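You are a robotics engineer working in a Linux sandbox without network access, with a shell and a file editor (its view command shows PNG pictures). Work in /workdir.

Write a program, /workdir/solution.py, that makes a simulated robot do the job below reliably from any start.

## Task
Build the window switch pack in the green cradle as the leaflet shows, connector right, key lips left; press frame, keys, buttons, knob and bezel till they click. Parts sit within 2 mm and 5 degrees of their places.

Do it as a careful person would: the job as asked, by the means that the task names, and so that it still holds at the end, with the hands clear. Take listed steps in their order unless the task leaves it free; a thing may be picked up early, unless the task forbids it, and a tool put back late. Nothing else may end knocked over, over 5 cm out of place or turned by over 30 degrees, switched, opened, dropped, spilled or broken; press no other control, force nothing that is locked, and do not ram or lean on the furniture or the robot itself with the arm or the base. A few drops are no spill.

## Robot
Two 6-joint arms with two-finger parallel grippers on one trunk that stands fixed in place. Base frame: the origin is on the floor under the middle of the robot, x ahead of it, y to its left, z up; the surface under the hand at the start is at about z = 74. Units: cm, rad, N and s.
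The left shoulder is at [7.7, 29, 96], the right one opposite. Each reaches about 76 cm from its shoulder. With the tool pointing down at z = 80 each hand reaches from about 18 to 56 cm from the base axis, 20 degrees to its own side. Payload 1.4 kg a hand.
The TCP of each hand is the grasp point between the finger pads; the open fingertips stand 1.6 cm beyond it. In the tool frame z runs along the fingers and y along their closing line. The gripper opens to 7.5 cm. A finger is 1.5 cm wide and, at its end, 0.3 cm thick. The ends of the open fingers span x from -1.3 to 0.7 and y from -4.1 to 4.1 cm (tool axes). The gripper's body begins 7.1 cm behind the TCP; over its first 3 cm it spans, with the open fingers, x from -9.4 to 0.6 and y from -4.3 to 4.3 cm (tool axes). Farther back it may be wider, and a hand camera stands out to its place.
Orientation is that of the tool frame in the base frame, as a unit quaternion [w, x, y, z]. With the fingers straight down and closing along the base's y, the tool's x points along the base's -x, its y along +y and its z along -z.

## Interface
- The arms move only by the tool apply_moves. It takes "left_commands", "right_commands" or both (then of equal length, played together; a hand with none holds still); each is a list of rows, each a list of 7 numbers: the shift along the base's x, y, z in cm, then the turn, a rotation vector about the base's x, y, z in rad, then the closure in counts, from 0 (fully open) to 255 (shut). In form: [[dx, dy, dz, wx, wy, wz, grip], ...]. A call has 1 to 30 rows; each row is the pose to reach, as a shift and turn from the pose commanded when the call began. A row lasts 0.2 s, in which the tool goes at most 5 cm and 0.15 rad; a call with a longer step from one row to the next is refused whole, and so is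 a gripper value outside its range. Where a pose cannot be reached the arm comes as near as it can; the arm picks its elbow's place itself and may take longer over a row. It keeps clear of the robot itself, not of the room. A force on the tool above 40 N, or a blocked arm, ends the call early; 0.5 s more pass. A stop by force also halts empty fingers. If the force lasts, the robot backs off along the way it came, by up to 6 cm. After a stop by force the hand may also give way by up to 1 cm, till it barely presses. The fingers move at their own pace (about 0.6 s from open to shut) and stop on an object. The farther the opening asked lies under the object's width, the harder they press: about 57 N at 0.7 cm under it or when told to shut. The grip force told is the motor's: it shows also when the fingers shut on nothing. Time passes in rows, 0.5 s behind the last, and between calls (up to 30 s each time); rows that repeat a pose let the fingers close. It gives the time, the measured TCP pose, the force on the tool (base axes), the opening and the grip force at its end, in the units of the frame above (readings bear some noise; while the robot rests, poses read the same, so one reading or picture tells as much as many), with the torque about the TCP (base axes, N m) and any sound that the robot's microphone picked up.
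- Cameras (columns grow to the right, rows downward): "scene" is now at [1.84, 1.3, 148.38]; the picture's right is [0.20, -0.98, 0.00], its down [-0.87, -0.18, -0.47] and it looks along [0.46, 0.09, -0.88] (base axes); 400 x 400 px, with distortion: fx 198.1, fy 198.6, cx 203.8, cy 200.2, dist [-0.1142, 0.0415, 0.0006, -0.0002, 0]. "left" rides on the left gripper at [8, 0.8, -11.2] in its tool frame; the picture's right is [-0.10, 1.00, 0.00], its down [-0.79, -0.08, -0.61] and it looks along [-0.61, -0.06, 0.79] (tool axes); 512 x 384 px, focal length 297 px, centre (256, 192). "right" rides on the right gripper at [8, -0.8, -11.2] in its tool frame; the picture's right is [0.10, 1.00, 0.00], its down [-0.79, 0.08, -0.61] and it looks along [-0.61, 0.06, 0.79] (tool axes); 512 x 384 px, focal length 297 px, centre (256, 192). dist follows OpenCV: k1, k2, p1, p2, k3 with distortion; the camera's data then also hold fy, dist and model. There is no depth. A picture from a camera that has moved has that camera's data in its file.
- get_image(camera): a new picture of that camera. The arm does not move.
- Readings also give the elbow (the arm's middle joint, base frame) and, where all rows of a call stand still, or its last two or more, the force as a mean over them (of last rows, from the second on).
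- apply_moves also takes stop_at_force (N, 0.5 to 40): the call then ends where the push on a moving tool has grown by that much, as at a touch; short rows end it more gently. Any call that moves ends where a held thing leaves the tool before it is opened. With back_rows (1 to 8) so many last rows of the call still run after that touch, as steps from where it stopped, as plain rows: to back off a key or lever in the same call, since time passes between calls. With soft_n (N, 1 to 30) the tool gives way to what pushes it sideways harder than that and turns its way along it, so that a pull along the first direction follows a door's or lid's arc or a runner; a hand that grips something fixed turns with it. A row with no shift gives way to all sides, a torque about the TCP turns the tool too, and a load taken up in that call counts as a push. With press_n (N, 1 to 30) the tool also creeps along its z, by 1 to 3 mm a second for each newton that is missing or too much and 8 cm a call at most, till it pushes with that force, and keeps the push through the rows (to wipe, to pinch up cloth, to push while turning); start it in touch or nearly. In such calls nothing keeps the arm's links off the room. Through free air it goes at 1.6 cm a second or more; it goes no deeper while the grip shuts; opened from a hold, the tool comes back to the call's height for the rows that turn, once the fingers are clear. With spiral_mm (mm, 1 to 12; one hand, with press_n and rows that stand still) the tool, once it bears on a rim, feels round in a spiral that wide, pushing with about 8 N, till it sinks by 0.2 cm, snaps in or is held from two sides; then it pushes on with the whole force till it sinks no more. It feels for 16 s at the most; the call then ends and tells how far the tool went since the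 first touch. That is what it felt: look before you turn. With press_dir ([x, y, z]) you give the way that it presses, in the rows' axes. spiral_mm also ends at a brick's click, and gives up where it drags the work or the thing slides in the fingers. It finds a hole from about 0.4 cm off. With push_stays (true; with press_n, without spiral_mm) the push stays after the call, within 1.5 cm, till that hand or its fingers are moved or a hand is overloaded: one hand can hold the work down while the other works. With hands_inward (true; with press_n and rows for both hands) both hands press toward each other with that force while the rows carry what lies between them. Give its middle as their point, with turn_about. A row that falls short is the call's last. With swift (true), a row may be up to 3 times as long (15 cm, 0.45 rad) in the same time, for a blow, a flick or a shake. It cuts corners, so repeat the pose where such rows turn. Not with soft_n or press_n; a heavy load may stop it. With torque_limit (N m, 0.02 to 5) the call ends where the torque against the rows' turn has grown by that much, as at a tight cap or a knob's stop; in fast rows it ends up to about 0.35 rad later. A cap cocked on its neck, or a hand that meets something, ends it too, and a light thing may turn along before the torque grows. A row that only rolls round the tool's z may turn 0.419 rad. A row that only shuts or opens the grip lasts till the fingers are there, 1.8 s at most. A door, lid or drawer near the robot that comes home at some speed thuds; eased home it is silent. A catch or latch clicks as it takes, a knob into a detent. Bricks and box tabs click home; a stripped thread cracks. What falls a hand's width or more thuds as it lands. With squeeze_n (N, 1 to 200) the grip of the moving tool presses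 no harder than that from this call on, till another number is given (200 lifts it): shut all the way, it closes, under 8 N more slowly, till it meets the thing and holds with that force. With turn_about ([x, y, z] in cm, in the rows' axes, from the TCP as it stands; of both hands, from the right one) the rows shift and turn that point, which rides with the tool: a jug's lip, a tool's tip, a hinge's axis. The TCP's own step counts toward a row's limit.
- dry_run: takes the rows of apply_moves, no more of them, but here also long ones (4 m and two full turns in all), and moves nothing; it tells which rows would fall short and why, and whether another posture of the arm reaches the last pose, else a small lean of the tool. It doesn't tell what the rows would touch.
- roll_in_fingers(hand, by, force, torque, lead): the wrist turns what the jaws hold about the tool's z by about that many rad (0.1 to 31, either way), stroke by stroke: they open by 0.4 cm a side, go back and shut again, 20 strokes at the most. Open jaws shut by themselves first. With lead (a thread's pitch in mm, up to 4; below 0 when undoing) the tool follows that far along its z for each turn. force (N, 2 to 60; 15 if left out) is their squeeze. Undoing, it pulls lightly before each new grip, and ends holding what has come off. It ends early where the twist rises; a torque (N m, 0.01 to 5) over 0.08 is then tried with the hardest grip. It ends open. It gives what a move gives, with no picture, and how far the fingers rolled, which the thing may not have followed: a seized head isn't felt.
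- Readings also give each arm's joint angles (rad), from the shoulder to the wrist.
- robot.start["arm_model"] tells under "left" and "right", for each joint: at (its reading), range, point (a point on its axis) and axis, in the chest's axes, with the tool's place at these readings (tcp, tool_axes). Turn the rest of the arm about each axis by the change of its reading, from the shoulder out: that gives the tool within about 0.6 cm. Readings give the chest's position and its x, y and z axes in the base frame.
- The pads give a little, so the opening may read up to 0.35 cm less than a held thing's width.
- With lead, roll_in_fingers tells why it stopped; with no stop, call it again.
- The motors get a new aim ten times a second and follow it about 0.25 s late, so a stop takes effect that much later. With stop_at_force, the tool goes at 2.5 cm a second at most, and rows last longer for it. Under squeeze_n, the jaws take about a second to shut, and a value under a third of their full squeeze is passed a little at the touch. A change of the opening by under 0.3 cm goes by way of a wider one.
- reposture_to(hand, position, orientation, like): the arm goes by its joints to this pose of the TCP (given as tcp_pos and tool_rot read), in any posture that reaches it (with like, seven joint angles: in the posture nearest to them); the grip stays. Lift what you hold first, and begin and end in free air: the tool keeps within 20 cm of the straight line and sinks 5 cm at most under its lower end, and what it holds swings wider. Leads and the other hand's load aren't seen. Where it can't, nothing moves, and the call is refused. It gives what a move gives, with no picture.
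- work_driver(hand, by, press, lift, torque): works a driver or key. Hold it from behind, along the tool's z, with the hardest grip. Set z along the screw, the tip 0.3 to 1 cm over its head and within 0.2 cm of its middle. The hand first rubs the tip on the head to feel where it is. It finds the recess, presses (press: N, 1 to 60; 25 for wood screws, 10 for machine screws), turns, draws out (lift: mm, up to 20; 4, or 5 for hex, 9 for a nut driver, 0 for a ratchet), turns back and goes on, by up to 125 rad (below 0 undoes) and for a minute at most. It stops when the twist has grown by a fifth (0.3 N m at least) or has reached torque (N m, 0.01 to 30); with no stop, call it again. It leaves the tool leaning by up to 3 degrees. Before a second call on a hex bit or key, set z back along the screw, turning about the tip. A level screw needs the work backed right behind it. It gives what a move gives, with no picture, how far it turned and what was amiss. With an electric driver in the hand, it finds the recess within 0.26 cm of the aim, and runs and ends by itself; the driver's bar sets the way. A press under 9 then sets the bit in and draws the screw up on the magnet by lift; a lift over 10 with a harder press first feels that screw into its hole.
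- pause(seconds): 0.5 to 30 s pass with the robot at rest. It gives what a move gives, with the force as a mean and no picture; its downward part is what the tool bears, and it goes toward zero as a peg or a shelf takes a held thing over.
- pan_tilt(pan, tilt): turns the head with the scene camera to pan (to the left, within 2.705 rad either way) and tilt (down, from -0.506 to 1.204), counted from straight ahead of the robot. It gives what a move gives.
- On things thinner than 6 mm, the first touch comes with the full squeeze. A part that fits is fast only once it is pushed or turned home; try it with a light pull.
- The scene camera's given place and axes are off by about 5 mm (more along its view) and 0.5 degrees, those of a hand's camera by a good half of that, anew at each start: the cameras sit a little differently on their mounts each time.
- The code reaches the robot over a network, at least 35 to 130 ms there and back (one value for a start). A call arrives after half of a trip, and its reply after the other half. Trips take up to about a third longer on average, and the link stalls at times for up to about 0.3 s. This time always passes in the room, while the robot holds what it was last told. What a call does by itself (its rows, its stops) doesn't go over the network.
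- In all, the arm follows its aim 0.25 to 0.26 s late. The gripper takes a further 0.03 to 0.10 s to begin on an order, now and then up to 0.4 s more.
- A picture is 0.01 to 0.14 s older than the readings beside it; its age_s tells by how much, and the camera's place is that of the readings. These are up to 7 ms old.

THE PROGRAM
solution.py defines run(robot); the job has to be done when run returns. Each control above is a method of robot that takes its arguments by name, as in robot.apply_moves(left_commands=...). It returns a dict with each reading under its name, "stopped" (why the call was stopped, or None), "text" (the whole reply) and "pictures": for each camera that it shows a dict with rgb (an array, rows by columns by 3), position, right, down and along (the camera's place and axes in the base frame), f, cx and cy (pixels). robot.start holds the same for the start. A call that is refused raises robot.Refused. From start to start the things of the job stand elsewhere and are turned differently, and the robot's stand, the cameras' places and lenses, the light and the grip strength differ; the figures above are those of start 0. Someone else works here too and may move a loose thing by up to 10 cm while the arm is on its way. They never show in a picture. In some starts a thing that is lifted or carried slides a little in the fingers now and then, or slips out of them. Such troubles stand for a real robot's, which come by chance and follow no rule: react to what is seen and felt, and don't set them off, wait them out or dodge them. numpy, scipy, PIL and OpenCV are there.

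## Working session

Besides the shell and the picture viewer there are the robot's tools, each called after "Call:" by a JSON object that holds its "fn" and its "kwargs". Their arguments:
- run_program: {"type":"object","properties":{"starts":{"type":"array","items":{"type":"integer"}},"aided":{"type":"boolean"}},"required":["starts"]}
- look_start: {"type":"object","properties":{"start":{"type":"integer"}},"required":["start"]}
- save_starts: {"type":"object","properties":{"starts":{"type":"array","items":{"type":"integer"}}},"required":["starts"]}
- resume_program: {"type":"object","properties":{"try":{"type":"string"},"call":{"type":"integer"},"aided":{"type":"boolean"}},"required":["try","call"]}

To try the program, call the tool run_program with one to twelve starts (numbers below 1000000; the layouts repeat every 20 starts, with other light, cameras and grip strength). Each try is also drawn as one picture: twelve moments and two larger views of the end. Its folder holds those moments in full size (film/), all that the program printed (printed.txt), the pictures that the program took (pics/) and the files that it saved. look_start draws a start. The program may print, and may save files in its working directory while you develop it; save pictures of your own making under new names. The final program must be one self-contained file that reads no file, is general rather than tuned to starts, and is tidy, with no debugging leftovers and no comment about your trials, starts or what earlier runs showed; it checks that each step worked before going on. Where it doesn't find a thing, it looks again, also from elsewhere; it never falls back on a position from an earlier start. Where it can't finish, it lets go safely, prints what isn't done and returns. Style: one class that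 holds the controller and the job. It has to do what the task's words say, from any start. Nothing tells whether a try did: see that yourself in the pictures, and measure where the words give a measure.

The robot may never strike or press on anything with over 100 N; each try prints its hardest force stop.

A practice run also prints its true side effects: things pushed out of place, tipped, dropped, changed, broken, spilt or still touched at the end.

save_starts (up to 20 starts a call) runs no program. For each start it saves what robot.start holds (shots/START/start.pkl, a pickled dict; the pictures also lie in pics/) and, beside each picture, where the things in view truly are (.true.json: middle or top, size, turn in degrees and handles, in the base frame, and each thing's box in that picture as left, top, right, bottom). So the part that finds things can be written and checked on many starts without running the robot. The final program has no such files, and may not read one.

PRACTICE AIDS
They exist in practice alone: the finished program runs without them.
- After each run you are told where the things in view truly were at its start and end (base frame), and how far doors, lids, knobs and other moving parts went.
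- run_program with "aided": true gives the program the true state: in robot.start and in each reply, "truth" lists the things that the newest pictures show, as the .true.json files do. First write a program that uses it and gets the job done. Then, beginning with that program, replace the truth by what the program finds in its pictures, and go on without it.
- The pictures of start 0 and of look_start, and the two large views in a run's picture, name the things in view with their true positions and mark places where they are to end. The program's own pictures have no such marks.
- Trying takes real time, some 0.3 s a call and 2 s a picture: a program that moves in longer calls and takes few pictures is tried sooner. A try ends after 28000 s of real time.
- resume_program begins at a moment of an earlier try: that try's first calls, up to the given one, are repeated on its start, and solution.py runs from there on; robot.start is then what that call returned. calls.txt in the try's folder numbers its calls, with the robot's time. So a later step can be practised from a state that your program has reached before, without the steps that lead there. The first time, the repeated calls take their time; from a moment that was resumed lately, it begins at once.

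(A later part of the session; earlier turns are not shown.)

```bash
cd /workdir/dev && cat src/d_find.py src/e_kin.py
```

```text
# ---------------------------------------------------------------------------------------------- finding the parts

def mat_coloured(image):
    red, green, blue = (image[..., k] for k in range(3))
    return (blue > 1.45 * red + 5) & (green > red + 0.45 * (blue - red)) & (green < red + 0.88 * (blue - red))


def picture_view(picture, gains=None):
    """A picture as a node at the camera's given place, with its colours scaled so that the mat looks as it should."""
    image = picture["rgb"].astype(np.float32)
    centre = np.array([picture["cx"], picture["cy"]]) - 0.5
    usable = np.zeros(image.shape[:2], np.float32)
    usable[5:-5, 5:-5] = 1
    if picture.get("dist") is not None:
        lens = np.array([[picture["f"], 0, centre[0]], [0, picture["fy"], centre[1]], [0, 0, 1]])
        ideal = np.array([[picture["f"], 0, centre[0]], [0, picture["f"], centre[1]], [0, 0, 1]])
        image = cv2.undistort(image, lens, np.array(picture["dist"], float), None, ideal)
    small = cv2.resize(image, None, fx=0.25, fy=0.25, interpolation=cv2.INTER_AREA)
    mat = small[mat_coloured(small) & (small[..., 2] > 70)]
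    if len(mat) > 150:
        low, high = np.percentile(mat[:, 2], (45, 90))
        gains = np.float32(MAT) / mat[(mat[:, 2] >= low) & (mat[:, 2] <= high)].mean(0)
        gains[0] = np.clip(np.sqrt(gains[0] * gains[1]), 0.9 * gains[1], 1.1 * gains[1])
    elif gains is None:
        gains = np.ones(3, np.float32)
    axes = squared_up(np.array([picture["right"], picture["down"], picture["along"]]).T)
    return node(pose(picture["position"], axes), image=image * gains, soft=cv2.GaussianBlur(image * gains, (0, 0), 0.7),
                gains=gains, focal=picture["f"], centre=centre, usable=usable)


def silhouettes(view, things, grow=0):
    mask = np.zeros(view.image.shape[:2], np.uint8)
    for thing in things:
        seen_from = inverse(world(thing)) @ world(view)
        for part in thing.shape.solids:
            pixels, depth = project(view, part.corners, seen_from)
            if depth.min() > 0.5:
                cv2.fillConvexPoly(mask, cv2.convexHull(np.round(pixels).astype(np.int32)), 1)
    return cv2.dilate(mask, np.ones((2 * grow + 1,) * 2, np.uint8)) > 0


def shadowed(view, centres, radii, things=()):
    """The pixels that spheres or large things cover."""
    rows, columns = view.image.shape[:2]
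    pixels = np.stack(np.meshgrid(np.arange(1.5, columns, 4), np.arange(1.5, rows, 4)), -1)
    sights = centres - world(view)[:3, 3]
    covered = (unit(rays(view, pixels)) @ sights.T > np.sqrt(np.maximum(norm(sights) ** 2 - radii ** 2, 0))).any(2)
    covered |= cast(view, things, pixels.reshape(-1, 2))[2].reshape(covered.shape) >= 0
    return np.kron(covered, np.ones((4, 4), bool))



def tones(colours):
    """Sorts colours into classes that light and shade do not change: mat, orange, red, green, blue, light, dark."""
    red, green, blue = (colours[..., k] for k in range(3))
    hue = np.argmax([mat_coloured(colours) & (blue > 62),
                     (red > 1.35 * blue + 10) & (red > 1.15 * green) & (green - blue > 0.2 * (red - blue)),
                     (red > 1.3 * green + 10) & (red > 1.2 * blue),
                     (green > 1.2 * red + 8) & (green > 1.1 * blue),
                     (blue > 1.25 * green + 12) & (blue > 1.45 * red + 5) & (blue > 62),
                     np.ones(red.shape, bool)], 0)
    result = np.eye(6, 7, dtype=np.float32)[hue]
    result[..., 6] = result[..., 5] * np.clip((155 - colours.mean(-1)) / 85, 0, 1)
    result[..., 5] -= result[..., 6]
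    return result


def agreement(seen, usable, doubt, models, weights):
    """For each shift of each model over the seen tones: the weighted sum of how well they agree, less the doubt."""
    image = np.concatenate([seen, (1 - doubt - (seen ** 2).sum(-1) / 2)[..., None], seen[..., :1] ** 0], -1) * usable[..., None]
    kernel = np.concatenate([models, models[..., :1] ** 0, -(models ** 2).sum(-1, keepdims=True) / 2], -1) * weights[..., None]
    size = [fft.next_fast_len(n, True) for n in image.shape[-3:-1]]
    spectra = [fft.rfft2(np.moveaxis(layers, -1, -3).astype(np.float32), size) for layers in (image, kernel)]
    sums = fft.irfft2(np.einsum("...kij,...kij->...ij", spectra[0], spectra[1].conj()), size)
    return sums[..., :image.shape[-3] - kernel.shape[-3] + 1, :image.shape[-2] - kernel.shape[-2] + 1]


@functools.cache
def top_view(kind, step):
    """The tones of a shape from above, the same both ways round, and their weights; a strip of mat counts a little."""
    half = np.ceil((np.maximum(SHAPES[kind].high, -SHAPES[kind].low)[:2] + 0.8) / step).astype(int)
    columns, rows = np.meshgrid(*(np.arange(-3 * n - 1, 3 * n + 2) for n in half))
    view = node(pose((0, 0, 300), (np.pi, 0, 0)), focal=900 / step, centre=np.zeros(2))
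    colour = cast(view, [node(np.eye(4), shape=SHAPES[kind])], np.c_[columns.ravel(), -rows.ravel()])[1]
    model = tones(colour).reshape(2 * half[1] + 1, 3, -1, 3, 7).mean((1, 3))
    model = (model + model[::-1, ::-1]) / 2
    weights = model @ (0.5, 1, 1, 3, 1, 1, 1)
    return model, weights / weights.sum()


def flat_candidates(view, kinds, centre, radius, hidden, most=3, step=0.5):
    """Likely places and headings of large flat things, from the picture laid flat on the table."""
    line = np.arange(-radius, radius + step, step)
    grid = np.stack([*np.meshgrid(line, line), np.zeros((len(line),) * 2)], -1)
    sheets = [pose((*centre[:2], TABLE + 1.2), (0, 0, yaw)) for yaw in np.radians(np.arange(0, 180, 7.5))]
    source = cv2.GaussianBlur(np.dstack([tones(view.soft), view.usable * ~hidden]), (0, 0), view.focal / 250)
    projections = (project(view, moved(sheet, grid)) for sheet in sheets)
    flat = np.array([sample(source, pixels) * (depth > 1)[..., None] for pixels, depth in projections])
    found = []
    for kind in kinds:
        model, weights = top_view(kind, step)
        scores = agreement(flat[..., :7], flat[..., 7], 0.55, model, weights)
        peaks = np.argwhere((scores == ndimage.maximum_filter(scores, (3, 9, 17))) & (scores > 0.05))
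        places = []
        for k, row, column in peaks[np.argsort(-scores[tuple(peaks.T)])]:
            place = sheets[k] @ pose(grid[row + len(model) // 2, column + model.shape[1] // 2])
            if len(places) < most and all(norm(place[:2, 3] - other[:2, 3]) > 3.5 for other in places):
                places.append(place)
        found += [(kind, place) for place in places]
    return found


def surroundings(view, bench, hidden):
    """The mat's extent in the bench's frame, and the leaflet and the walls as things to keep clear of."""
    across, away = np.arange(-60, 60, 0.5), np.arange(-40, 64, 0.5)
    grid = np.stack([*np.meshgrid(across, away), np.zeros((len(away), len(across)))], -1)
    pixels = project(view, moved(world(bench), grid))[0]
    colours = sample(view.soft * (view.usable * ~hidden)[..., None], pixels)
    mat = ndimage.binary_opening(mat_coloured(colours) & (colours[..., 2] > 70), np.ones((3, 3)))
    labels = ndimage.label(ndimage.binary_dilation(mat, iterations=4))[0]
    mat &= labels == np.bincount(labels[mat]).argmax()
    low, high = np.percentile(grid[mat][:, :2], (0.3, 99.7), axis=0)
    walls = [block(high[0] + 1, high[0] + 30, -90, 90, -1, 90, MAT), block(-90, 90, high[1] + 6, high[1] + 30, -1, 90, MAT)]
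    things = [node(np.eye(4), bench, shape_of([wall], 50)) for wall in walls]

    paper = (colours.min(-1) > 95) & (colours[..., 0] > 0.85 * colours[..., 2]) & (grid[..., 1] > 8)
    beyond = ndimage.uniform_filter1d(paper * 1.0, 30, axis=0, origin=-15)
    foot = paper & ~np.roll(paper, 1, 0) & np.roll(mat, 3, 0) & (beyond > 0.3)
    x, y = grid[foot & (grid[..., 1] < high[1] - 3)][:, :2].T
    lines = [(slope, level) for slope in np.arange(-0.3, 0.3, 0.015) for level in np.arange(40, 8, -0.25)]
    slope, level = max(lines, key=lambda line: np.exp(-((y - line[0] * x - line[1]) / 0.6) ** 2).sum())
    rows, columns = np.searchsorted(away, level + slope * across) + np.arange(1, 5)[:, None], np.arange(len(across))
    strip = (paper[rows, columns].any(0) * 1.0 - mat[rows[-1], columns]) * (across > low[0]) * (across < high[0])
    middle = across[np.convolve(strip, np.ones(84), "same").argmax()]
    stand = pose((middle, level + slope * middle, 0), (0, 0, np.arctan(slope))) @ pose(turn=(-0.5, 0, 0))
    return np.array([low, high]), [node(stand, bench, SHAPES["leaflet"])] + things


def resting(kind, turn, middle):
    """Pose of a part that is turned so and lies on a surface, with its middle over the given point of it."""
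    corners = box_corners(SHAPES[kind]) @ turn.T
    return pose(np.array(middle) - (*corners.mean(0)[:2], corners[:, 2].min()), turn)


def leeway(local, shift, turn, rise=0.012, lean=0.004):
    """Sigma, in a thing's own axes, for a thing that may shift and turn on the surface that it lies on."""
    upright = np.abs(local[2, :3]) > 0.7
    return np.r_[np.where(upright, rise, shift), np.where(upright, turn, lean)]


def surprises(view, scene):
    """For each pixel, how far (0 to 1) its tone is from what the known things and the mat would show there."""
    rows, columns = view.image.shape[:2]
    pixels = np.stack(np.meshgrid(np.arange(0.5, columns, 2), np.arange(0.5, rows, 2)), -1)
    expected = tones(cast(view, scene, pixels.reshape(-1, 2))[1]).reshape(rows // 2, -1, 7).repeat(2, 0).repeat(2, 1)
    seen = tones(view.soft)
    misses = [((seen - np.roll(expected, shift, (0, 1))) ** 2).sum(2) / 2 for shift in itertools.product((-2, 0, 2), repeat=2)]
    return np.min(misses, 0) * (1 - seen[..., 0]) * view.usable


def colour_patches(view, surprise):
    """Unexplained patches of the picture in the colours of small parts: the kinds each may be, its pixel, its radius."""
    seen, patches = tones(view.soft), []
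    kinds_by_tone = [["pusher"], ["red button"], ["green button"], ["blue button"], ["silver key", "black key", "knob"]]
    for kinds, tone in zip(kinds_by_tone, [*cv2.split(seen[..., 1:5]), seen[..., 5] + seen[..., 6]]):
        mask = cv2.morphologyEx((tone * surprise > 0.3).astype(np.uint8), cv2.MORPH_CLOSE, np.ones((3, 3)))
        thickness = cv2.GaussianBlur(cv2.distanceTransform(mask, cv2.DIST_L2, 3), (0, 0), 1)
        for _ in range(40):
            radius, pixel = cv2.minMaxLoc(thickness)[1::2]
            if radius < 1.6:
                break
            patches.append((kinds, np.array(pixel, float), radius))
            cv2.circle(thickness, pixel, int(1.9 * radius + 2), 0, -1)
    return patches


def colour_fits(view, surprise, things, middle, slack=0):
    """For each of some guesses at one spot: how much more of the picture it explains than the known scene (cm2), the
    share of its pixels that have the right tone, and the level shift, of up to slack mm across the sight, that is best.
    """
    camera = world(view)
    sight = middle - camera[:3, 3]
    right = unit(np.cross(camera[:3, 1], sight))
    lens = node(pose(camera[:3, 3], np.array([right, np.cross(unit(sight), right), unit(sight)]).T),
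                focal=10 * norm(sight), centre=np.zeros(2))
    half = int(5 * max(norm(thing.shape.high - thing.shape.low) for thing in things)) + 2
    line = np.arange(-half - slack, half + slack + 1.0)
    grid = np.stack(np.meshgrid(line, line), -1)
    pixels = project(view, camera[:3, 3] + rays(lens, grid))[0]
    seen, usable = tones(sample(view.soft, pixels)), sample(view.usable, pixels)
    casts = [cast(lens, [thing], grid[slack:len(line) - slack, slack:len(line) - slack].reshape(-1, 2)) for thing in things]
    inside = np.array([owner == 0 for _, _, owner in casts], np.float32).reshape(len(things), 2 * half + 1, -1)
    models = tones(np.array([colour for _, colour, _ in casts])).reshape(*inside.shape, 7)
    results = []
    for gains, model, mask in zip(agreement(seen, usable, 0.8 - 0.6 * sample(surprise, pixels), models, inside), models, inside):
        row, column = np.unravel_index(gains.argmax(), gains.shape)
        window = np.s_[row:row + len(mask), column:column + len(mask)]
        right_tone = np.average(1 - ((seen[window] - model) ** 2).sum(2) / 2, weights=mask * usable[window] + 1e-9)
        way = rays(lens, np.array([column - slack, row - slack], float))
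        results.append((gains[row, column] / 100, right_tone, way * sight[2] / way[2] - sight))
    return results

# ------------------------------------------------------------------------------------------------------ kinematics

TURNING = [0, 1, 3, 4, 5, 6]
STRETCHED = np.array([0, 0, np.pi / 2, 0, np.pi / 2, 0])
STIFFNESS = np.array([8000.0, 8000, 8000, 1000, 1000, 1000])  # N cm per rad
FRICTION = np.array([50, 65, 70, 9, 9, 10.5])  # N cm, without load
DRAG = np.array([[0, -5, -6, 0, 0, 0], [0, -1, -1, 0, 0, 0]]) / 1000  # rad more than that, forth and back
BACKLASH = np.array([2.9, 1.2, 0.4, 0.9, 1.1, 1.1]) / 1000
FLEX = np.array([0, 0.5, 0, 7, 4, 0]) / 1000  # rad per N m, unseen by the motors


def chain(links, joints):
    """Pose of the tool, and a point and the axis of each joint."""
    place, points, axes = np.eye(4), np.empty((6, 3)), np.empty((6, 3))
    for k, (point, axis, angle) in enumerate(zip(links.points, links.axes, joints - links.at)):
        points[k], axes[k] = moved(place, point), place[:3, :3] @ axis
        turn = rotation(axis * angle)
        place = place @ pose(point - turn @ point, turn)
    return place @ links.tool, points, axes


def jacobian(links, joints, point):
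    _, points, axes = chain(links, joints)
    return np.vstack([np.cross(axes, point - points).T, axes.T])


def arm_links(model, chest):
    """The arm's description, with the lengths that its closed inverse needs."""
    links = Record(at=np.array(model["at"])[TURNING], points=np.array(model["point"])[TURNING] + chest,
                   axes=unit(np.array(model["axis"])[TURNING]), limits=np.array(model["range"])[TURNING],
                   tool=pose(np.array(model["tcp"]) + chest, squared_up(np.array(model["tool_axes"]).T)))
    tool, points, axes = chain(links, STRETCHED)
    forearm = points[3] - points[2]
    links.base = np.array([*points[0, :2], points[1, 2]])
    links.signs = np.sign([axes[0, 2], axes[4, 2], axes[5, 0]])
    links.shoulder, links.upper = points[1, 0] - points[0, 0], points[2, 2] - points[1, 2]
    links.fore, links.crook = norm(forearm), np.arctan2(forearm[2], forearm[0])
    links.wrist = points[4, 0] - points[3, 0]
    links.pivot = moved(inverse(tool), (points[4, 0], points[3, 1], points[3, 2]))
    return links


def solve_joints(links, tools):
    """Joint angles for one tool pose or many, and how far (rad) they stay from the limits; negative if out of reach."""
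    pivot = tools[..., :3, :3] @ links.pivot + tools[..., :3, 3] - links.base
    azimuth = np.arctan2(pivot[..., 1], pivot[..., 0])
    cos, sin = np.cos(azimuth)[..., None], np.sin(azimuth)[..., None]
    outward, sideways = cos * tools[..., 0, :3] + sin * tools[..., 1, :3], cos * tools[..., 1, :3] - sin * tools[..., 0, :3]
    dip = np.arctan2(-tools[..., 2, 2], outward[..., 2])
    hinge = np.sin(dip)[..., None] * outward + np.cos(dip)[..., None] * tools[..., 2, :3]
    ahead = norm(pivot[..., :2]) - links.shoulder - links.wrist * np.cos(dip)
    above = pivot[..., 2] + links.wrist * np.sin(dip)
    stretch = (ahead ** 2 + above ** 2 - links.upper ** 2 - links.fore ** 2) / (2 * links.upper * links.fore)
    bend = np.arccos(np.clip(stretch, -1, 1))
    lean = np.arctan2(ahead, above) - np.arctan2(links.fore * np.sin(bend), links.upper + links.fore * np.cos(bend))
    joints = np.stack([links.signs[0] * azimuth, lean, bend + links.crook, dip + np.pi / 2 - lean - bend - links.crook,
                       np.pi / 2 + links.signs[1] * np.arcsin(np.clip(sideways[..., 2], -1, 1)),
                       links.signs[2] * np.arctan2(hinge[..., 1], -hinge[..., 0])], -1)
    slack = np.minimum(joints - links.limits[:, 0], links.limits[:, 1] - joints).min(-1)
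    return joints, np.minimum(slack, bend - 0.2 - np.maximum(stretch - 1, 0))


def weight_torques(links, joints):
    """Rough torque (N m) that the arm's own weight puts on each joint."""
    tool, points, axes = chain(links, joints)
    torques = np.zeros(6)
    for carriers, mass, centre in ((2, 1.3, points[2]), (3, 0.9, points[3]), (4, 0.5, moved(tool, links.pivot)),
                                   (6, 0.8, moved(tool, (-4, 0, -10)))):
        lever = centre - points[:carriers]
        torques[:carriers] += 0.0981 * mass * (axes[:carriers, 1] * lever[:, 0] - axes[:carriers, 0] * lever[:, 1])
    return torques


def tool_turn(yaw, pitch):
    """Fingers down, the camera looking along yaw, then the fingertips swung forward by pitch."""
    ahead, side = (np.stack([np.cos(angle), np.sin(angle), 0 * angle], -1) for angle in (yaw, yaw + np.pi / 2))
    cos, sin, up = np.cos(pitch)[..., None], np.sin(pitch)[..., None], np.array([0, 0, 1])
    return np.stack([-cos * ahead - sin * up, side, sin * ahead - cos * up], -1)



def arm_spheres(links, tools, joints):
    """Centres and radii of spheres that cover the arm and its hand."""
    azimuth, lean, dip = links.signs[0] * joints[..., 0], joints[..., 1:2], joints[..., 1:4].sum(-1, keepdims=True) - np.pi / 2
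    outward, up = np.stack([np.cos(azimuth), np.sin(azimuth), 0 * azimuth], -1), np.array([0, 0, 1])
    elbow = links.base + (links.shoulder + links.upper * np.sin(lean)) * outward + links.upper * np.cos(lean) * up
    wrist = carried(tools, links.pivot[None])[..., 0, :] - links.wrist * (np.cos(dip) * outward - np.sin(dip) * up)
    forearm = elbow[..., None, :] + np.linspace(0, 1, 6)[:, None] * (wrist - elbow)[..., None, :]
    upper_arm = links.base + np.linspace(0, 0.75, 4)[:, None] * (elbow - links.base)[..., None, :]
    centres = np.concatenate([carried(tools, HAND_SPHERES[:, :3]), forearm, upper_arm], -2)
    return centres, np.r_[HAND_SPHERES[:, 3], [5.0] * 10]


def finger_points(gap):
    """Points on the outside of both fingers and on the lowest edges of the palm and the camera, in the tool frame."""
    return np.vstack([(FINGER_SKIN + (0, gap / 2, 0)) * (1, side, 1) for side in BOTH] + [KNUCKLES])


def distance_to(things, points):
    """Distance from each point to the nearest of the things, never too large; negative inside."""
    nearest = np.full(points.shape[:-1], 99.0)
    for thing in things:
        low, high, local = thing.shape.low, thing.shape.high, moved(inverse(world(thing)), points)
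        beyond = np.abs(local - (low + high) / 2) - (high - low) / 2
        distance = np.array(norm(np.maximum(beyond, 0)) + np.minimum(beyond.max(-1), 0))
        near = distance < 1.5
        if near.any():
            to_solids = [(local[near] @ part.normals.T - part.levels).max(-1) for part in thing.shape.solids]
            distance[near] = np.maximum(distance[near], np.min(to_solids, 0))
        nearest = np.minimum(nearest, distance)
    return nearest


def eased(length):
    """Fractions of a way in steps of at most 1 / length, with a gentle start and end."""
    speeds = np.r_[0.5, np.ones(int(max(length - 0.35, 0))), 0.6, 0.25] if length > 0.4 else np.array([0.7, 0.3])
    return np.cumsum(speeds) / speeds.sum()


def line_between(start, end, step):
    change = offset(start, end)
    return np.array([start @ pose(change[:3] * part, change[3:] * part)
                     for part in eased(max(norm(change[:3]) / step, norm(change[3:]) / 0.12))])


# ----------------------------------------------------------------------------------------------------------- grips

@functools.cache
def grips_on(kind):
    """The ways to hold a part: tool poses in its frame, widths, costs, and whether it can be built in so."""
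    grips = []
    for rank, (places, facings, width, top, bites) in enumerate(HANDLES[kind.split()[-1]]):
        for x, facing, bite, pitch in itertools.product(places, np.radians(facings), bites, np.radians(np.arange(-30, 51, 5))):
            turn = tool_turn(facing, pitch)
            tip = turn @ (0.3 * np.clip(pitch / 0.45, -1, 1), 0, FINGER_END - 0.35)
            lowest = FINGER_END * np.cos(pitch) + FINGER_HALF * abs(np.sin(pitch))
            cost = (bites[0] - bite) * (2 + 12 * abs(pitch)) + 0.04 * abs(x) + 0.8 * (rank > 1)
            grips.append((pose((x - tip[0], -tip[1], top - bite + lowest), turn), width, cost, rank == 0))
    if kind not in LONG:
        low, high = SHAPES[kind].low, SHAPES[kind].high
        for side, pitch in itertools.product([rotation((0, 0, yaw)) for yaw in np.radians(ALL_ROUND)] + [ON_SIDE, ON_SIDE.T],
                                             np.radians(np.arange(4, 360, 15))):
            turn = side @ tool_turn(0, pitch)
            room = ((high - low) / 2 - FINGER_HALF * np.abs(turn[:, 0])) / np.abs(turn[:, 2]).clip(0.01)
            depth = min(0.4, room[np.abs(turn[:, 2]) > 0.6].min())
            grips.append((pose((low + high) / 2 + turn[:, 2] * (depth - FINGER_END), turn), abs(turn[:, 1] @ (high - low)),
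                          0.2 + 0.4 * ("key" in kind and abs(turn[1, 1]) < 0.5), False))
    return Record(**dict(zip(("tools", "widths", "costs", "final"), map(np.array, zip(*grips)))))
```

```bash
cd /workdir/dev && cat src/f_move.py src/h_plan.py
```

```text
# --------------------------------------------------------------------------------------------------------- the job

OPEN = 7.5
NARROW = 0.6
CRUISE = TABLE + 5.5
REGRIP = 1.2  # the cost of putting a part down and taking it anew
HAND_SIGMA = np.array([0.06, 0.06, 0.06, 0.003, 0.003, 0.003])  # how far a calibrated hand strays from its readings


class Setback(Exception):
    """A step did not work out; the job looks again and tries anew."""


class SwitchPackBuilder:
    """Drives both arms by what the cameras show, and builds the pack."""

    def __init__(self, robot):
        self.robot = robot
        self.snaps = self.pops = 0
        self.arms = []
        for name in ("left", "right"):
            links = arm_links(robot.start["arm_model"][name], np.round(robot.start["chest position"]))
            self.arms.append(Record(name=name, links=links, opening=OPEN, held=None, adrift=True, gains=None,
                                    zero=np.zeros(6), stand_error=np.zeros(5), stand=np.eye(4), trim=np.eye(4),
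                                    lead=np.zeros(6), drag=DRAG.copy(), moves=np.zeros((2, 6)), views=[]))
        self.note(robot.start)
        for arm in self.arms:
            camera = picture_view(robot.start["pictures"][arm.name]).local
            arm.mount = node(inverse(chain(arm.links, arm.joints)[0]) @ camera, sigma=[0.25, 0.25, 0.4] + [0.003] * 3)
            arm.aim = arm.joints
        self.bench = self.cradle = self.mat = self.doubt = self.clutter = self.promise = self.bare = None
        self.room = [node(np.eye(4), shape=SHAPES["chest"])]
        self.things, self.built, self.sightings, self.failures = [], [], [], []
        self.random = np.random.default_rng(0)

    # ------------------------------------------------------------------------------------------------------ moving

    def other(self, arm):
        return self.arms[arm is self.arms[0]]

    def note(self, reply):
        """Takes in the readings. The joint angles are rounded, so they are trimmed to the finer position."""
        self.reply = reply
        self.snaps += reply.get("heard", "").count("snap")
        self.pops += reply.get("heard", "").count("pop")
        for arm in self.arms:
            joints, tcp = np.array(reply[arm.name + "_joint angles"])[TURNING], np.array(reply[arm.name + "_tcp_pos"])
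            lever = jacobian(arm.links, joints, tcp)[:3]
            miss = tcp - chain(arm.links, joints)[0][:3, 3]
            arm.joints = joints + lever.T @ np.linalg.solve(lever @ lever.T + 100 * np.eye(3), miss)
            arm.gap = reply[arm.name + "_finger_gap"]

    def tool(self, arm):
        """Where the hand truly is, as far as is known."""
        joints = arm.joints + arm.zero + FLEX * weight_torques(arm.links, arm.joints) - BACKLASH * arm.lead
        return arm.stand @ chain(arm.links, joints)[0] @ arm.trim

    def readings_for(self, arm, tool):
        joints = self.reach(arm, tool @ inverse(arm.trim))[0]
        return joints - FLEX * weight_torques(arm.links, joints)

    def reach(self, arm, tools):
        """Joint angles for true tool poses, how far they stay from their limits, and the elbow's bend."""
        joints, slack = solve_joints(arm.links, inverse(arm.stand) @ tools)
        joints = joints - arm.zero
        limits = np.minimum(joints - arm.links.limits[:, 0], arm.links.limits[:, 1] - joints).min(-1)
        return joints, np.where(slack > -0.1, limits, -1), joints[..., 2] - arm.links.crook

    def friction(self, arm, joints):
        """How far each joint trails its aim."""
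        return (FRICTION + 15 * np.abs(weight_torques(arm.links, joints))) / STIFFNESS

    def send(self, arm, aims):
        """Sends aims for the joints, one a row, with more rows between them where a step would be too long."""
        def steps(a, b):
            step = offset(chain(arm.links, a)[0], chain(arm.links, b)[0])
            stops = np.linspace(a, b, int(max(norm(step[:3]) / 4.9, norm(step[3:]) / 0.147)) + 2)
            return [b] if len(stops) == 2 else [aim for pair in itertools.pairwise(stops) for aim in steps(*pair)]

        lowest = np.maximum(arm.links.limits[:, 0] + 0.01, np.where(np.arange(6) == 2, arm.links.crook + 0.15, -9))
        aims = [arm.aim, *np.clip(aims, lowest, arm.links.limits[:, 1] - 0.01)]
        aims = [aim for pair in itertools.pairwise(aims) for aim in steps(*pair)]
        for batch in np.array_split(aims, (len(aims) + 29) // 30):
            start, *goals = (chain(arm.links, aim)[0] for aim in [arm.aim, *batch])
            rows = [[*map(float, goal[:3, 3] - start[:3, 3]), *map(float, rotvec(goal[:3, :3] @ start[:3, :3].T)),
                     round(255 * (1 - arm.opening / OPEN))] for goal in goals]
            self.note(self.robot.apply_moves(**{arm.name + "_commands": rows}))
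            arm.aim = batch[-1]
            if self.reply["stopped"] or any("out of reach" in key for key in self.reply):
                arm.aim, arm.adrift = arm.joints, True
                raise Setback(f"the {arm.name} arm stopped short: {self.reply['stopped'] or 'out of reach'}")

    def anchor(self, arm):
        """Rows count from the last aim; this sets that aim to a known pose."""
        joints, tool = arm.joints, chain(arm.links, arm.joints)[0]
        turn = rotvec(tool[:3, :3])
        quaternion = [np.cos(norm(turn) / 2), *unit(turn) * np.sin(norm(turn) / 2)]
        self.note(self.robot.reposture_to(hand=arm.name, position=tool[:3, 3].tolist(), orientation=[*map(float, quaternion)],
                                          like=self.reply[arm.name + "_joint angles"]))
        arm.aim, arm.adrift = joints, False

    def follow(self, arm, tools, rest=1):
        """Leads the hand through true poses in free air. Each joint is aimed ahead by what its friction holds it back;
        what it still falls short by tunes the next moves.
        """
        aims, last, lead, run = [], arm.joints - BACKLASH * arm.lead, arm.lead, np.zeros(6)
        for tool in tools:
            joints = self.readings_for(arm, tool)
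            lead = np.clip(lead + (joints - last) / 0.002, -1, 1)
            aims.append(joints + lead * (BACKLASH + self.friction(arm, joints) + np.where(lead > 0, *arm.drag)))
            last, run = joints, run * (run * (joints - last) > 0) + joints - last
        self.send(arm, aims + aims[-1:] * rest)
        telling = np.array([run > 0.02, run < -0.02]) & (not arm.adrift)
        arm.lead, arm.moves = lead, arm.moves + telling
        short = np.clip((last + BACKLASH * lead - arm.joints) * lead, -0.01, 0.01)
        arm.drag += telling * short / np.minimum(arm.moves + 2, 10)

    def glide(self, arm, target, step=0.45):
        """A slow straight move."""
        self.follow(arm, line_between(self.tool(arm), target, step))

    def best_route(self, arm, target):
        """The lowest route that is within reach and keeps clear of the room and of the other arm."""
        def trouble(tools):
            margins = [self.clearance(arm, tools) - 1, self.separation(arm, tools), 20 * self.reach(arm, tools)[1]]
            return -np.minimum(margins, 0).min(1).sum()

        routes = [self.route(arm, target, CRUISE + extra) for extra in (0, 6, 14)]
        return routes[np.argmin([trouble(route) + 0.2 * k for k, route in enumerate(routes)])]

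    def is_clear(self, arm, route):
        """Whether a route keeps off the other arm, or at least comes no nearer to it."""
        separation = self.separation(arm, route)
        return separation.min() > min(separation[0] - 0.7, 0)

    def nudge(self, arm, steps):
        """Turns single joints by a few mrad with a short pulse, while friction holds the others."""
        way, friction = np.sign(steps), self.friction(arm, arm.joints)
        lead = np.where(way != 0, 0.8 * way, np.clip(arm.lead, -0.8, 0.8))
        steps = steps + BACKLASH * (lead - arm.lead)
        hold = arm.joints + lead * friction * (0.6, 0, 0, 0.25, 0.6, 0.6)
        pulse = arm.joints + way * (friction + (np.abs(steps) - (0.0008, 0, 0, 0.0027, 0.0005, 0.0003)) / 0.42)
        self.send(arm, [hold, np.where(way != 0, pulse, hold), hold + steps])
        arm.lead = lead

    def settle(self, arm, target, point, measure, tries=8):
        """Nudges the light joints until the hand is at the target; returns what is left, as a share of what is allowed.

        measure turns the shift of the point (tool frame) and the turn of the hand into such shares.
        """
        scatter, light = np.array([1.5, 0, 0, 2.5, 1.7, 1.7]) / 1000, [0, 3, 4, 5]
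        choices = [list(some) for count in range(1, 5) for some in itertools.combinations(light, count)]
        for left in range(tries, -1, -1):
            tool = self.tool(arm)
            miss = measure @ np.r_[moved(target, point) - moved(tool, point), rotvec(target[:3, :3] @ tool[:3, :3].T)]
            if norm(miss) < 1 or not left:
                break
            lever = measure @ jacobian(arm.links, arm.joints, moved(tool, point))
            best, steps = 0.95 * miss @ miss, np.zeros(6)
            for some in choices:
                part = lever[:, some]
                turns = np.clip(np.linalg.solve(part.T @ part + 600 * np.eye(len(some)), part.T @ miss), -0.018, 0.018)
                cost = norm(miss - part @ turns) ** 2 + 0.15 * ((part * scatter[some]) ** 2).sum() + 600 * turns @ turns
                if cost < best:
                    best, steps = cost, np.eye(6)[:, some] @ turns
            if not steps.any():
                break
            self.nudge(arm, steps)
        return norm(miss)

    def clearance(self, arm, tools):
        """How far the arm and its hand stay from the room, for each tool pose."""
        centres, radii = self.outline(arm, tools)
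        return (distance_to(self.room, centres) - radii).min(-1)

    def separation(self, arm, tools, rise=0):
        """How much farther than needed the arm stays from the other one (risen by so much), for each tool pose."""
        centres, radii = self.outline(arm, tools)
        others, other_radii = self.outline(self.other(arm), raised(self.tool(self.other(arm)), rise))
        return ((norm(centres[..., None, :] - others) - 1.25 * other_radii).min(-1) - 1.25 * radii).min(-1) - 2

    def outline(self, arm, tools):
        centres, radii = arm_spheres(arm.links, tools, solve_joints(arm.links, tools)[0])
        half = max(arm.opening, arm.gap) / 2
        fingers = np.array([(x, side * half, z) for side in BOTH for x, z in ((-0.3, 0.6), (-1.4, -1.8), (-2.6, -4.4))])
        return np.concatenate([centres, carried(tools, fingers)], -2), np.r_[radii, [0.9, 1.8, 2.6] * 2]

    def route(self, arm, target, height):
        """Poses from where the hand is: up to the height, across, and down to the target."""
        points = finger_points(max(arm.opening, arm.gap))
        if arm.held:
            points = np.vstack([points, moved(arm.held.local, box_corners(arm.held.shape))])

        def lifted(tool):
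            return raised(tool, max(0, height - moved(tool, points)[:, 2].min()))

        start = self.tool(arm)
        first, last = lifted(start), lifted(target)
        ends = solve_joints(arm.links, np.array([first, last]))[0]
        turns = [chain(arm.links, ends[0] + (ends[1] - ends[0]) * part)[0] for part in np.linspace(0, 1, 6)]
        length = max(norm(last[:3, 3] - first[:3, 3]) / 4.2, sum(norm(offset(a, b)[3:]) for a, b in zip(turns, turns[1:])) / 0.125)
        across = []
        for part in eased(length):
            swung = chain(arm.links, ends[0] + (ends[1] - ends[0]) * part)[0]
            straight = lifted(pose(first[:3, 3] + (last[:3, 3] - first[:3, 3]) * part, swung[:3, :3]))
            across.append(straight if solve_joints(arm.links, straight)[1] > 0.05 else lifted(swung))
        up = list(line_between(start, first, 2.5)) if first[2, 3] > start[2, 3] + 0.3 else []
        down = list(line_between(last, target, 1.5)) if last[2, 3] > target[2, 3] else []
        return np.array(up + across + down)

    def travel(self, arm, target, insist=False):
        """Takes the hand to a pose through free air; the other arm makes way if need be."""
        if arm.adrift:
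            if self.tool(arm)[2, 3] < CRUISE + 2:
                self.lift_off(arm, CRUISE + 3 - self.tool(arm)[2, 3])
            self.anchor(arm)
        if not insist and not self.is_clear(arm, np.array([*self.best_route(arm, target), raised(target, -2.5)])):
            self.withdraw(self.other(arm))
        self.follow(arm, self.best_route(arm, target), 2)

    def withdraw(self, arm):
        """Folds the arm back in front of its shoulder."""
        folded = pose(arm.links.base + (21, 0, 5), tool_turn(0, 0.1))
        if norm(folded[:3, 3] - self.tool(arm)[:3, 3]) > 3:
            self.travel(arm, folded, insist=True)

    def vantages(self, arm, point, distance, pixel, count=5000):
        """Tool poses within reach from which the hand's camera shows a point at about that distance and pixel.

        With them come the directions from the point to the camera, and a cost for straying and for a long way.
        """
        radial = point - arm.links.base
        turns = tool_turn(np.arctan2(radial[1], radial[0]) + self.random.normal(0, 1, count), self.random.uniform(-0.4, 1.4, count))
        stray = self.random.normal(0, 1, (count, 3))
        sights = unit(np.c_[pixel + stray[:, :2] * (30, 22) - (256, 192), np.full(count, 297)]) * distance * np.exp(0.18 * stray[:, 2:])
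        tools = np.tile(np.eye(4), (count, 1, 1))
        tools[:, :3, :3], tools[:, :3, 3] = turns, point - np.einsum("nij,nj->ni", turns, moved(arm.mount.local, sights))
        joints, slack, bend = self.reach(arm, tools)
        lowest = np.minimum(tools[:, 2, 3] - 2, (carried(tools, HAND_SPHERES[:, :3])[..., 2] - HAND_SPHERES[:, 3]).min(1))
        good = np.flatnonzero((slack > 0.1) & (bend > 0.45) & (lowest > CRUISE))
        good = good[self.clearance(arm, tools[good]) > 2.5]
        cost = stray ** 2 @ (0.08, 0.08, 0.25) + 0.4 * np.abs(joints - arm.joints).max(1) + 0.3 * np.abs(joints[:, 5])
        return tools[good], unit(carried(tools[good], arm.mount.local[None, :3, 3])[:, 0] - point), cost[good]

    # ---------------------------------------------------------------------------------------------------- planning

    def seat(self, step):
        """Where a part belongs, given where the part that guides it has been seen."""
        base = world(self.base_of(step))
        return pose((*base[:2, 3], TABLE), (0, 0, heading(base))) @ step.seat

    def base_of(self, step):
        return next(thing for thing in [self.cradle] + self.built if thing.kind == step.base)

    def besides(self, thing):
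        return [other for other in self.things if other is not thing]

    def posture_costs(self, arm, tools, care=1):
        """How badly the arm stands at tool poses near the table; a stretched arm moves less exactly."""
        cost = np.full(tools.shape[:-2], np.inf)
        possible = (tools[..., 2, 2] < -0.6) & (tools[..., 2, 0] < 0.68)
        if possible.any():
            _, slack, bend = self.reach(arm, tools[possible])
            reached = (slack > 0.05) & (bend > 0.33)
            possible[possible] = reached
            room = self.clearance(arm, tools[possible])
            cost[possible] = (care * 0.25 / bend[reached] ** 2 + 3 * np.maximum(0.25 - slack[reached], 0)
                              + np.maximum(1.3 - room, 0) + np.where(room > 0.2, 0, np.inf))
        return cost + care * (tools[..., 2, 0] + 0.2) ** 2

    def finger_room(self, tool, width, obstacles):
        """The opening that leaves the fingers most room between the part and the obstacles, and that room."""
        openings = np.minimum(width + np.array([0.35, 0.6, 0.9, 1.3, 1.8]), OPEN)
        points = np.array([moved(tool, finger_points(opening)) for opening in openings])
        rooms = np.minimum(distance_to(obstacles, points).min(1), (openings - width) / 2)
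        return openings[(rooms + 0.02 * openings).argmax()], rooms.max()

    def rests_for(self, thing):
        """Poses in which a part could be put down: on bare mat or, for the flat parts, on the rails."""
        others, cells = self.besides(thing), self.cells()
        bare = (self.bare | (distance_to([thing], cells) < 2.5) | (distance_to(others, cells) < 2.5)) & self.on_mat(cells, 1)
        spots = self.random.permutation(cells[ndimage.binary_erosion(bare) & (distance_to(others, cells) > 3.3)])
        tumbled = thing.kind not in LONG and world(thing)[2, 2] < 0.8
        turns = [resting(thing.kind, rotation((0, 0, yaw)) @ lie, (0, 0, 0)) for yaw in np.radians(np.arange(0, 360, 15))
                 for lie in [np.eye(3), ON_SIDE, ON_SIDE.T, ON_END, ON_END.T, ON_TOP][:6 if tumbled else 1]]
        rests = (np.array([pose((*spot[:2], TABLE)) for spot in spots]).reshape(-1, 1, 4, 4) @ turns).reshape(-1, 4, 4)
        if thing.kind in LONG:
            footprint = np.array([(x, y, 0.5) for x in np.linspace(thing.shape.low[0], thing.shape.high[0], 12) for y in (-3, -1, 1, 3)])
            points = carried(rests, footprint)
            index = (moved(inverse(self.bench.local), points)[..., 1::-1] - self.mat[0, ::-1] - 1) / 2
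            free = ndimage.map_coordinates(bare, np.moveaxis(index, -1, 0), order=0) & (distance_to(others, points - (0, 0, 0.3)) > 1)
            on_rails = [world(rails) @ pose((0, y, rails.shape.high[2]), (0, 0, yaw)) for rails in others for y in (-3.5, 0, 3.5)
                        for yaw in (0, np.pi) if rails.kind == "rails"]
            on_rails = [rest for rest in on_rails if distance_to([other for other in others if other.kind != "rails"], moved(rest, footprint)).min() > 1]
            return np.array(on_rails + list(self.random.permutation(rests[free.all(1)])[:800]))
        return self.random.permutation(rests)[:4000 if tumbled else 800]

    def plan(self, thing, step):
        """Which arm takes a part and how; and, unless it can be built in so, where it is put down for a new grip."""
        grips = grips_on(thing.kind)

        def costs(places, care=1):
            tools = places[:, None] @ grips.tools
            lowest = tools[..., 2, 3] + FINGER_END * tools[..., 2, 2] - FINGER_HALF * np.abs(tools[..., 2, 0])
            return np.stack([self.posture_costs(arm, tools, care) + np.where(lowest > TABLE - 0.06, 0, np.inf) for arm in self.arms], 1)

        place = raised(world(thing), max(0, TABLE - moved(world(thing), box_corners(thing.shape))[:, 2].min()))
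        taking = costs(place[None])[0] + grips.costs
        for arm, tool in self.failures:
            alike = np.exp(-((place @ grips.tools - tool) ** 2 @ (8, 8, 8, 0.1)).sum(1))
            taking[int(arm is self.arms[1])] += alike
        obstacles = self.besides(thing)
        for k in np.flatnonzero(np.isfinite(taking).any(0)):
            room = self.finger_room(place @ grips.tools[k], grips.widths[k], obstacles)[1]
            taking[:, k] += 3 * max(0.5 - room, 0) + 20 * max(0.1 - room, 0)
        direct = costs(self.seat(step)[None], 3)[0] + np.where(grips.final, 0, np.inf)
        onward, rests = direct, []
        if (taking + direct).min() > direct.min() + REGRIP and len(rests := self.rests_for(thing)):
            at_rest = costs(rests)
            for _ in range(4):
                via = REGRIP + at_rest + (at_rest + grips.costs + onward).min((1, 2), keepdims=True)
                onward = np.minimum(direct, via.min(0))
        side, k = np.unravel_index((taking + onward).argmin(), taking.shape)
        if np.isinf(taking[side, k] + onward[side, k]):
            return None
        rest = None if onward[side, k] == direct[side, k] else rests[via[:, side, k].argmin()]
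        return Record(thing=thing, arm=self.arms[side], grip=grips.tools[k], width=grips.widths[k], rest=rest,
                      cost=taking[side, k] + onward[side, k])
```

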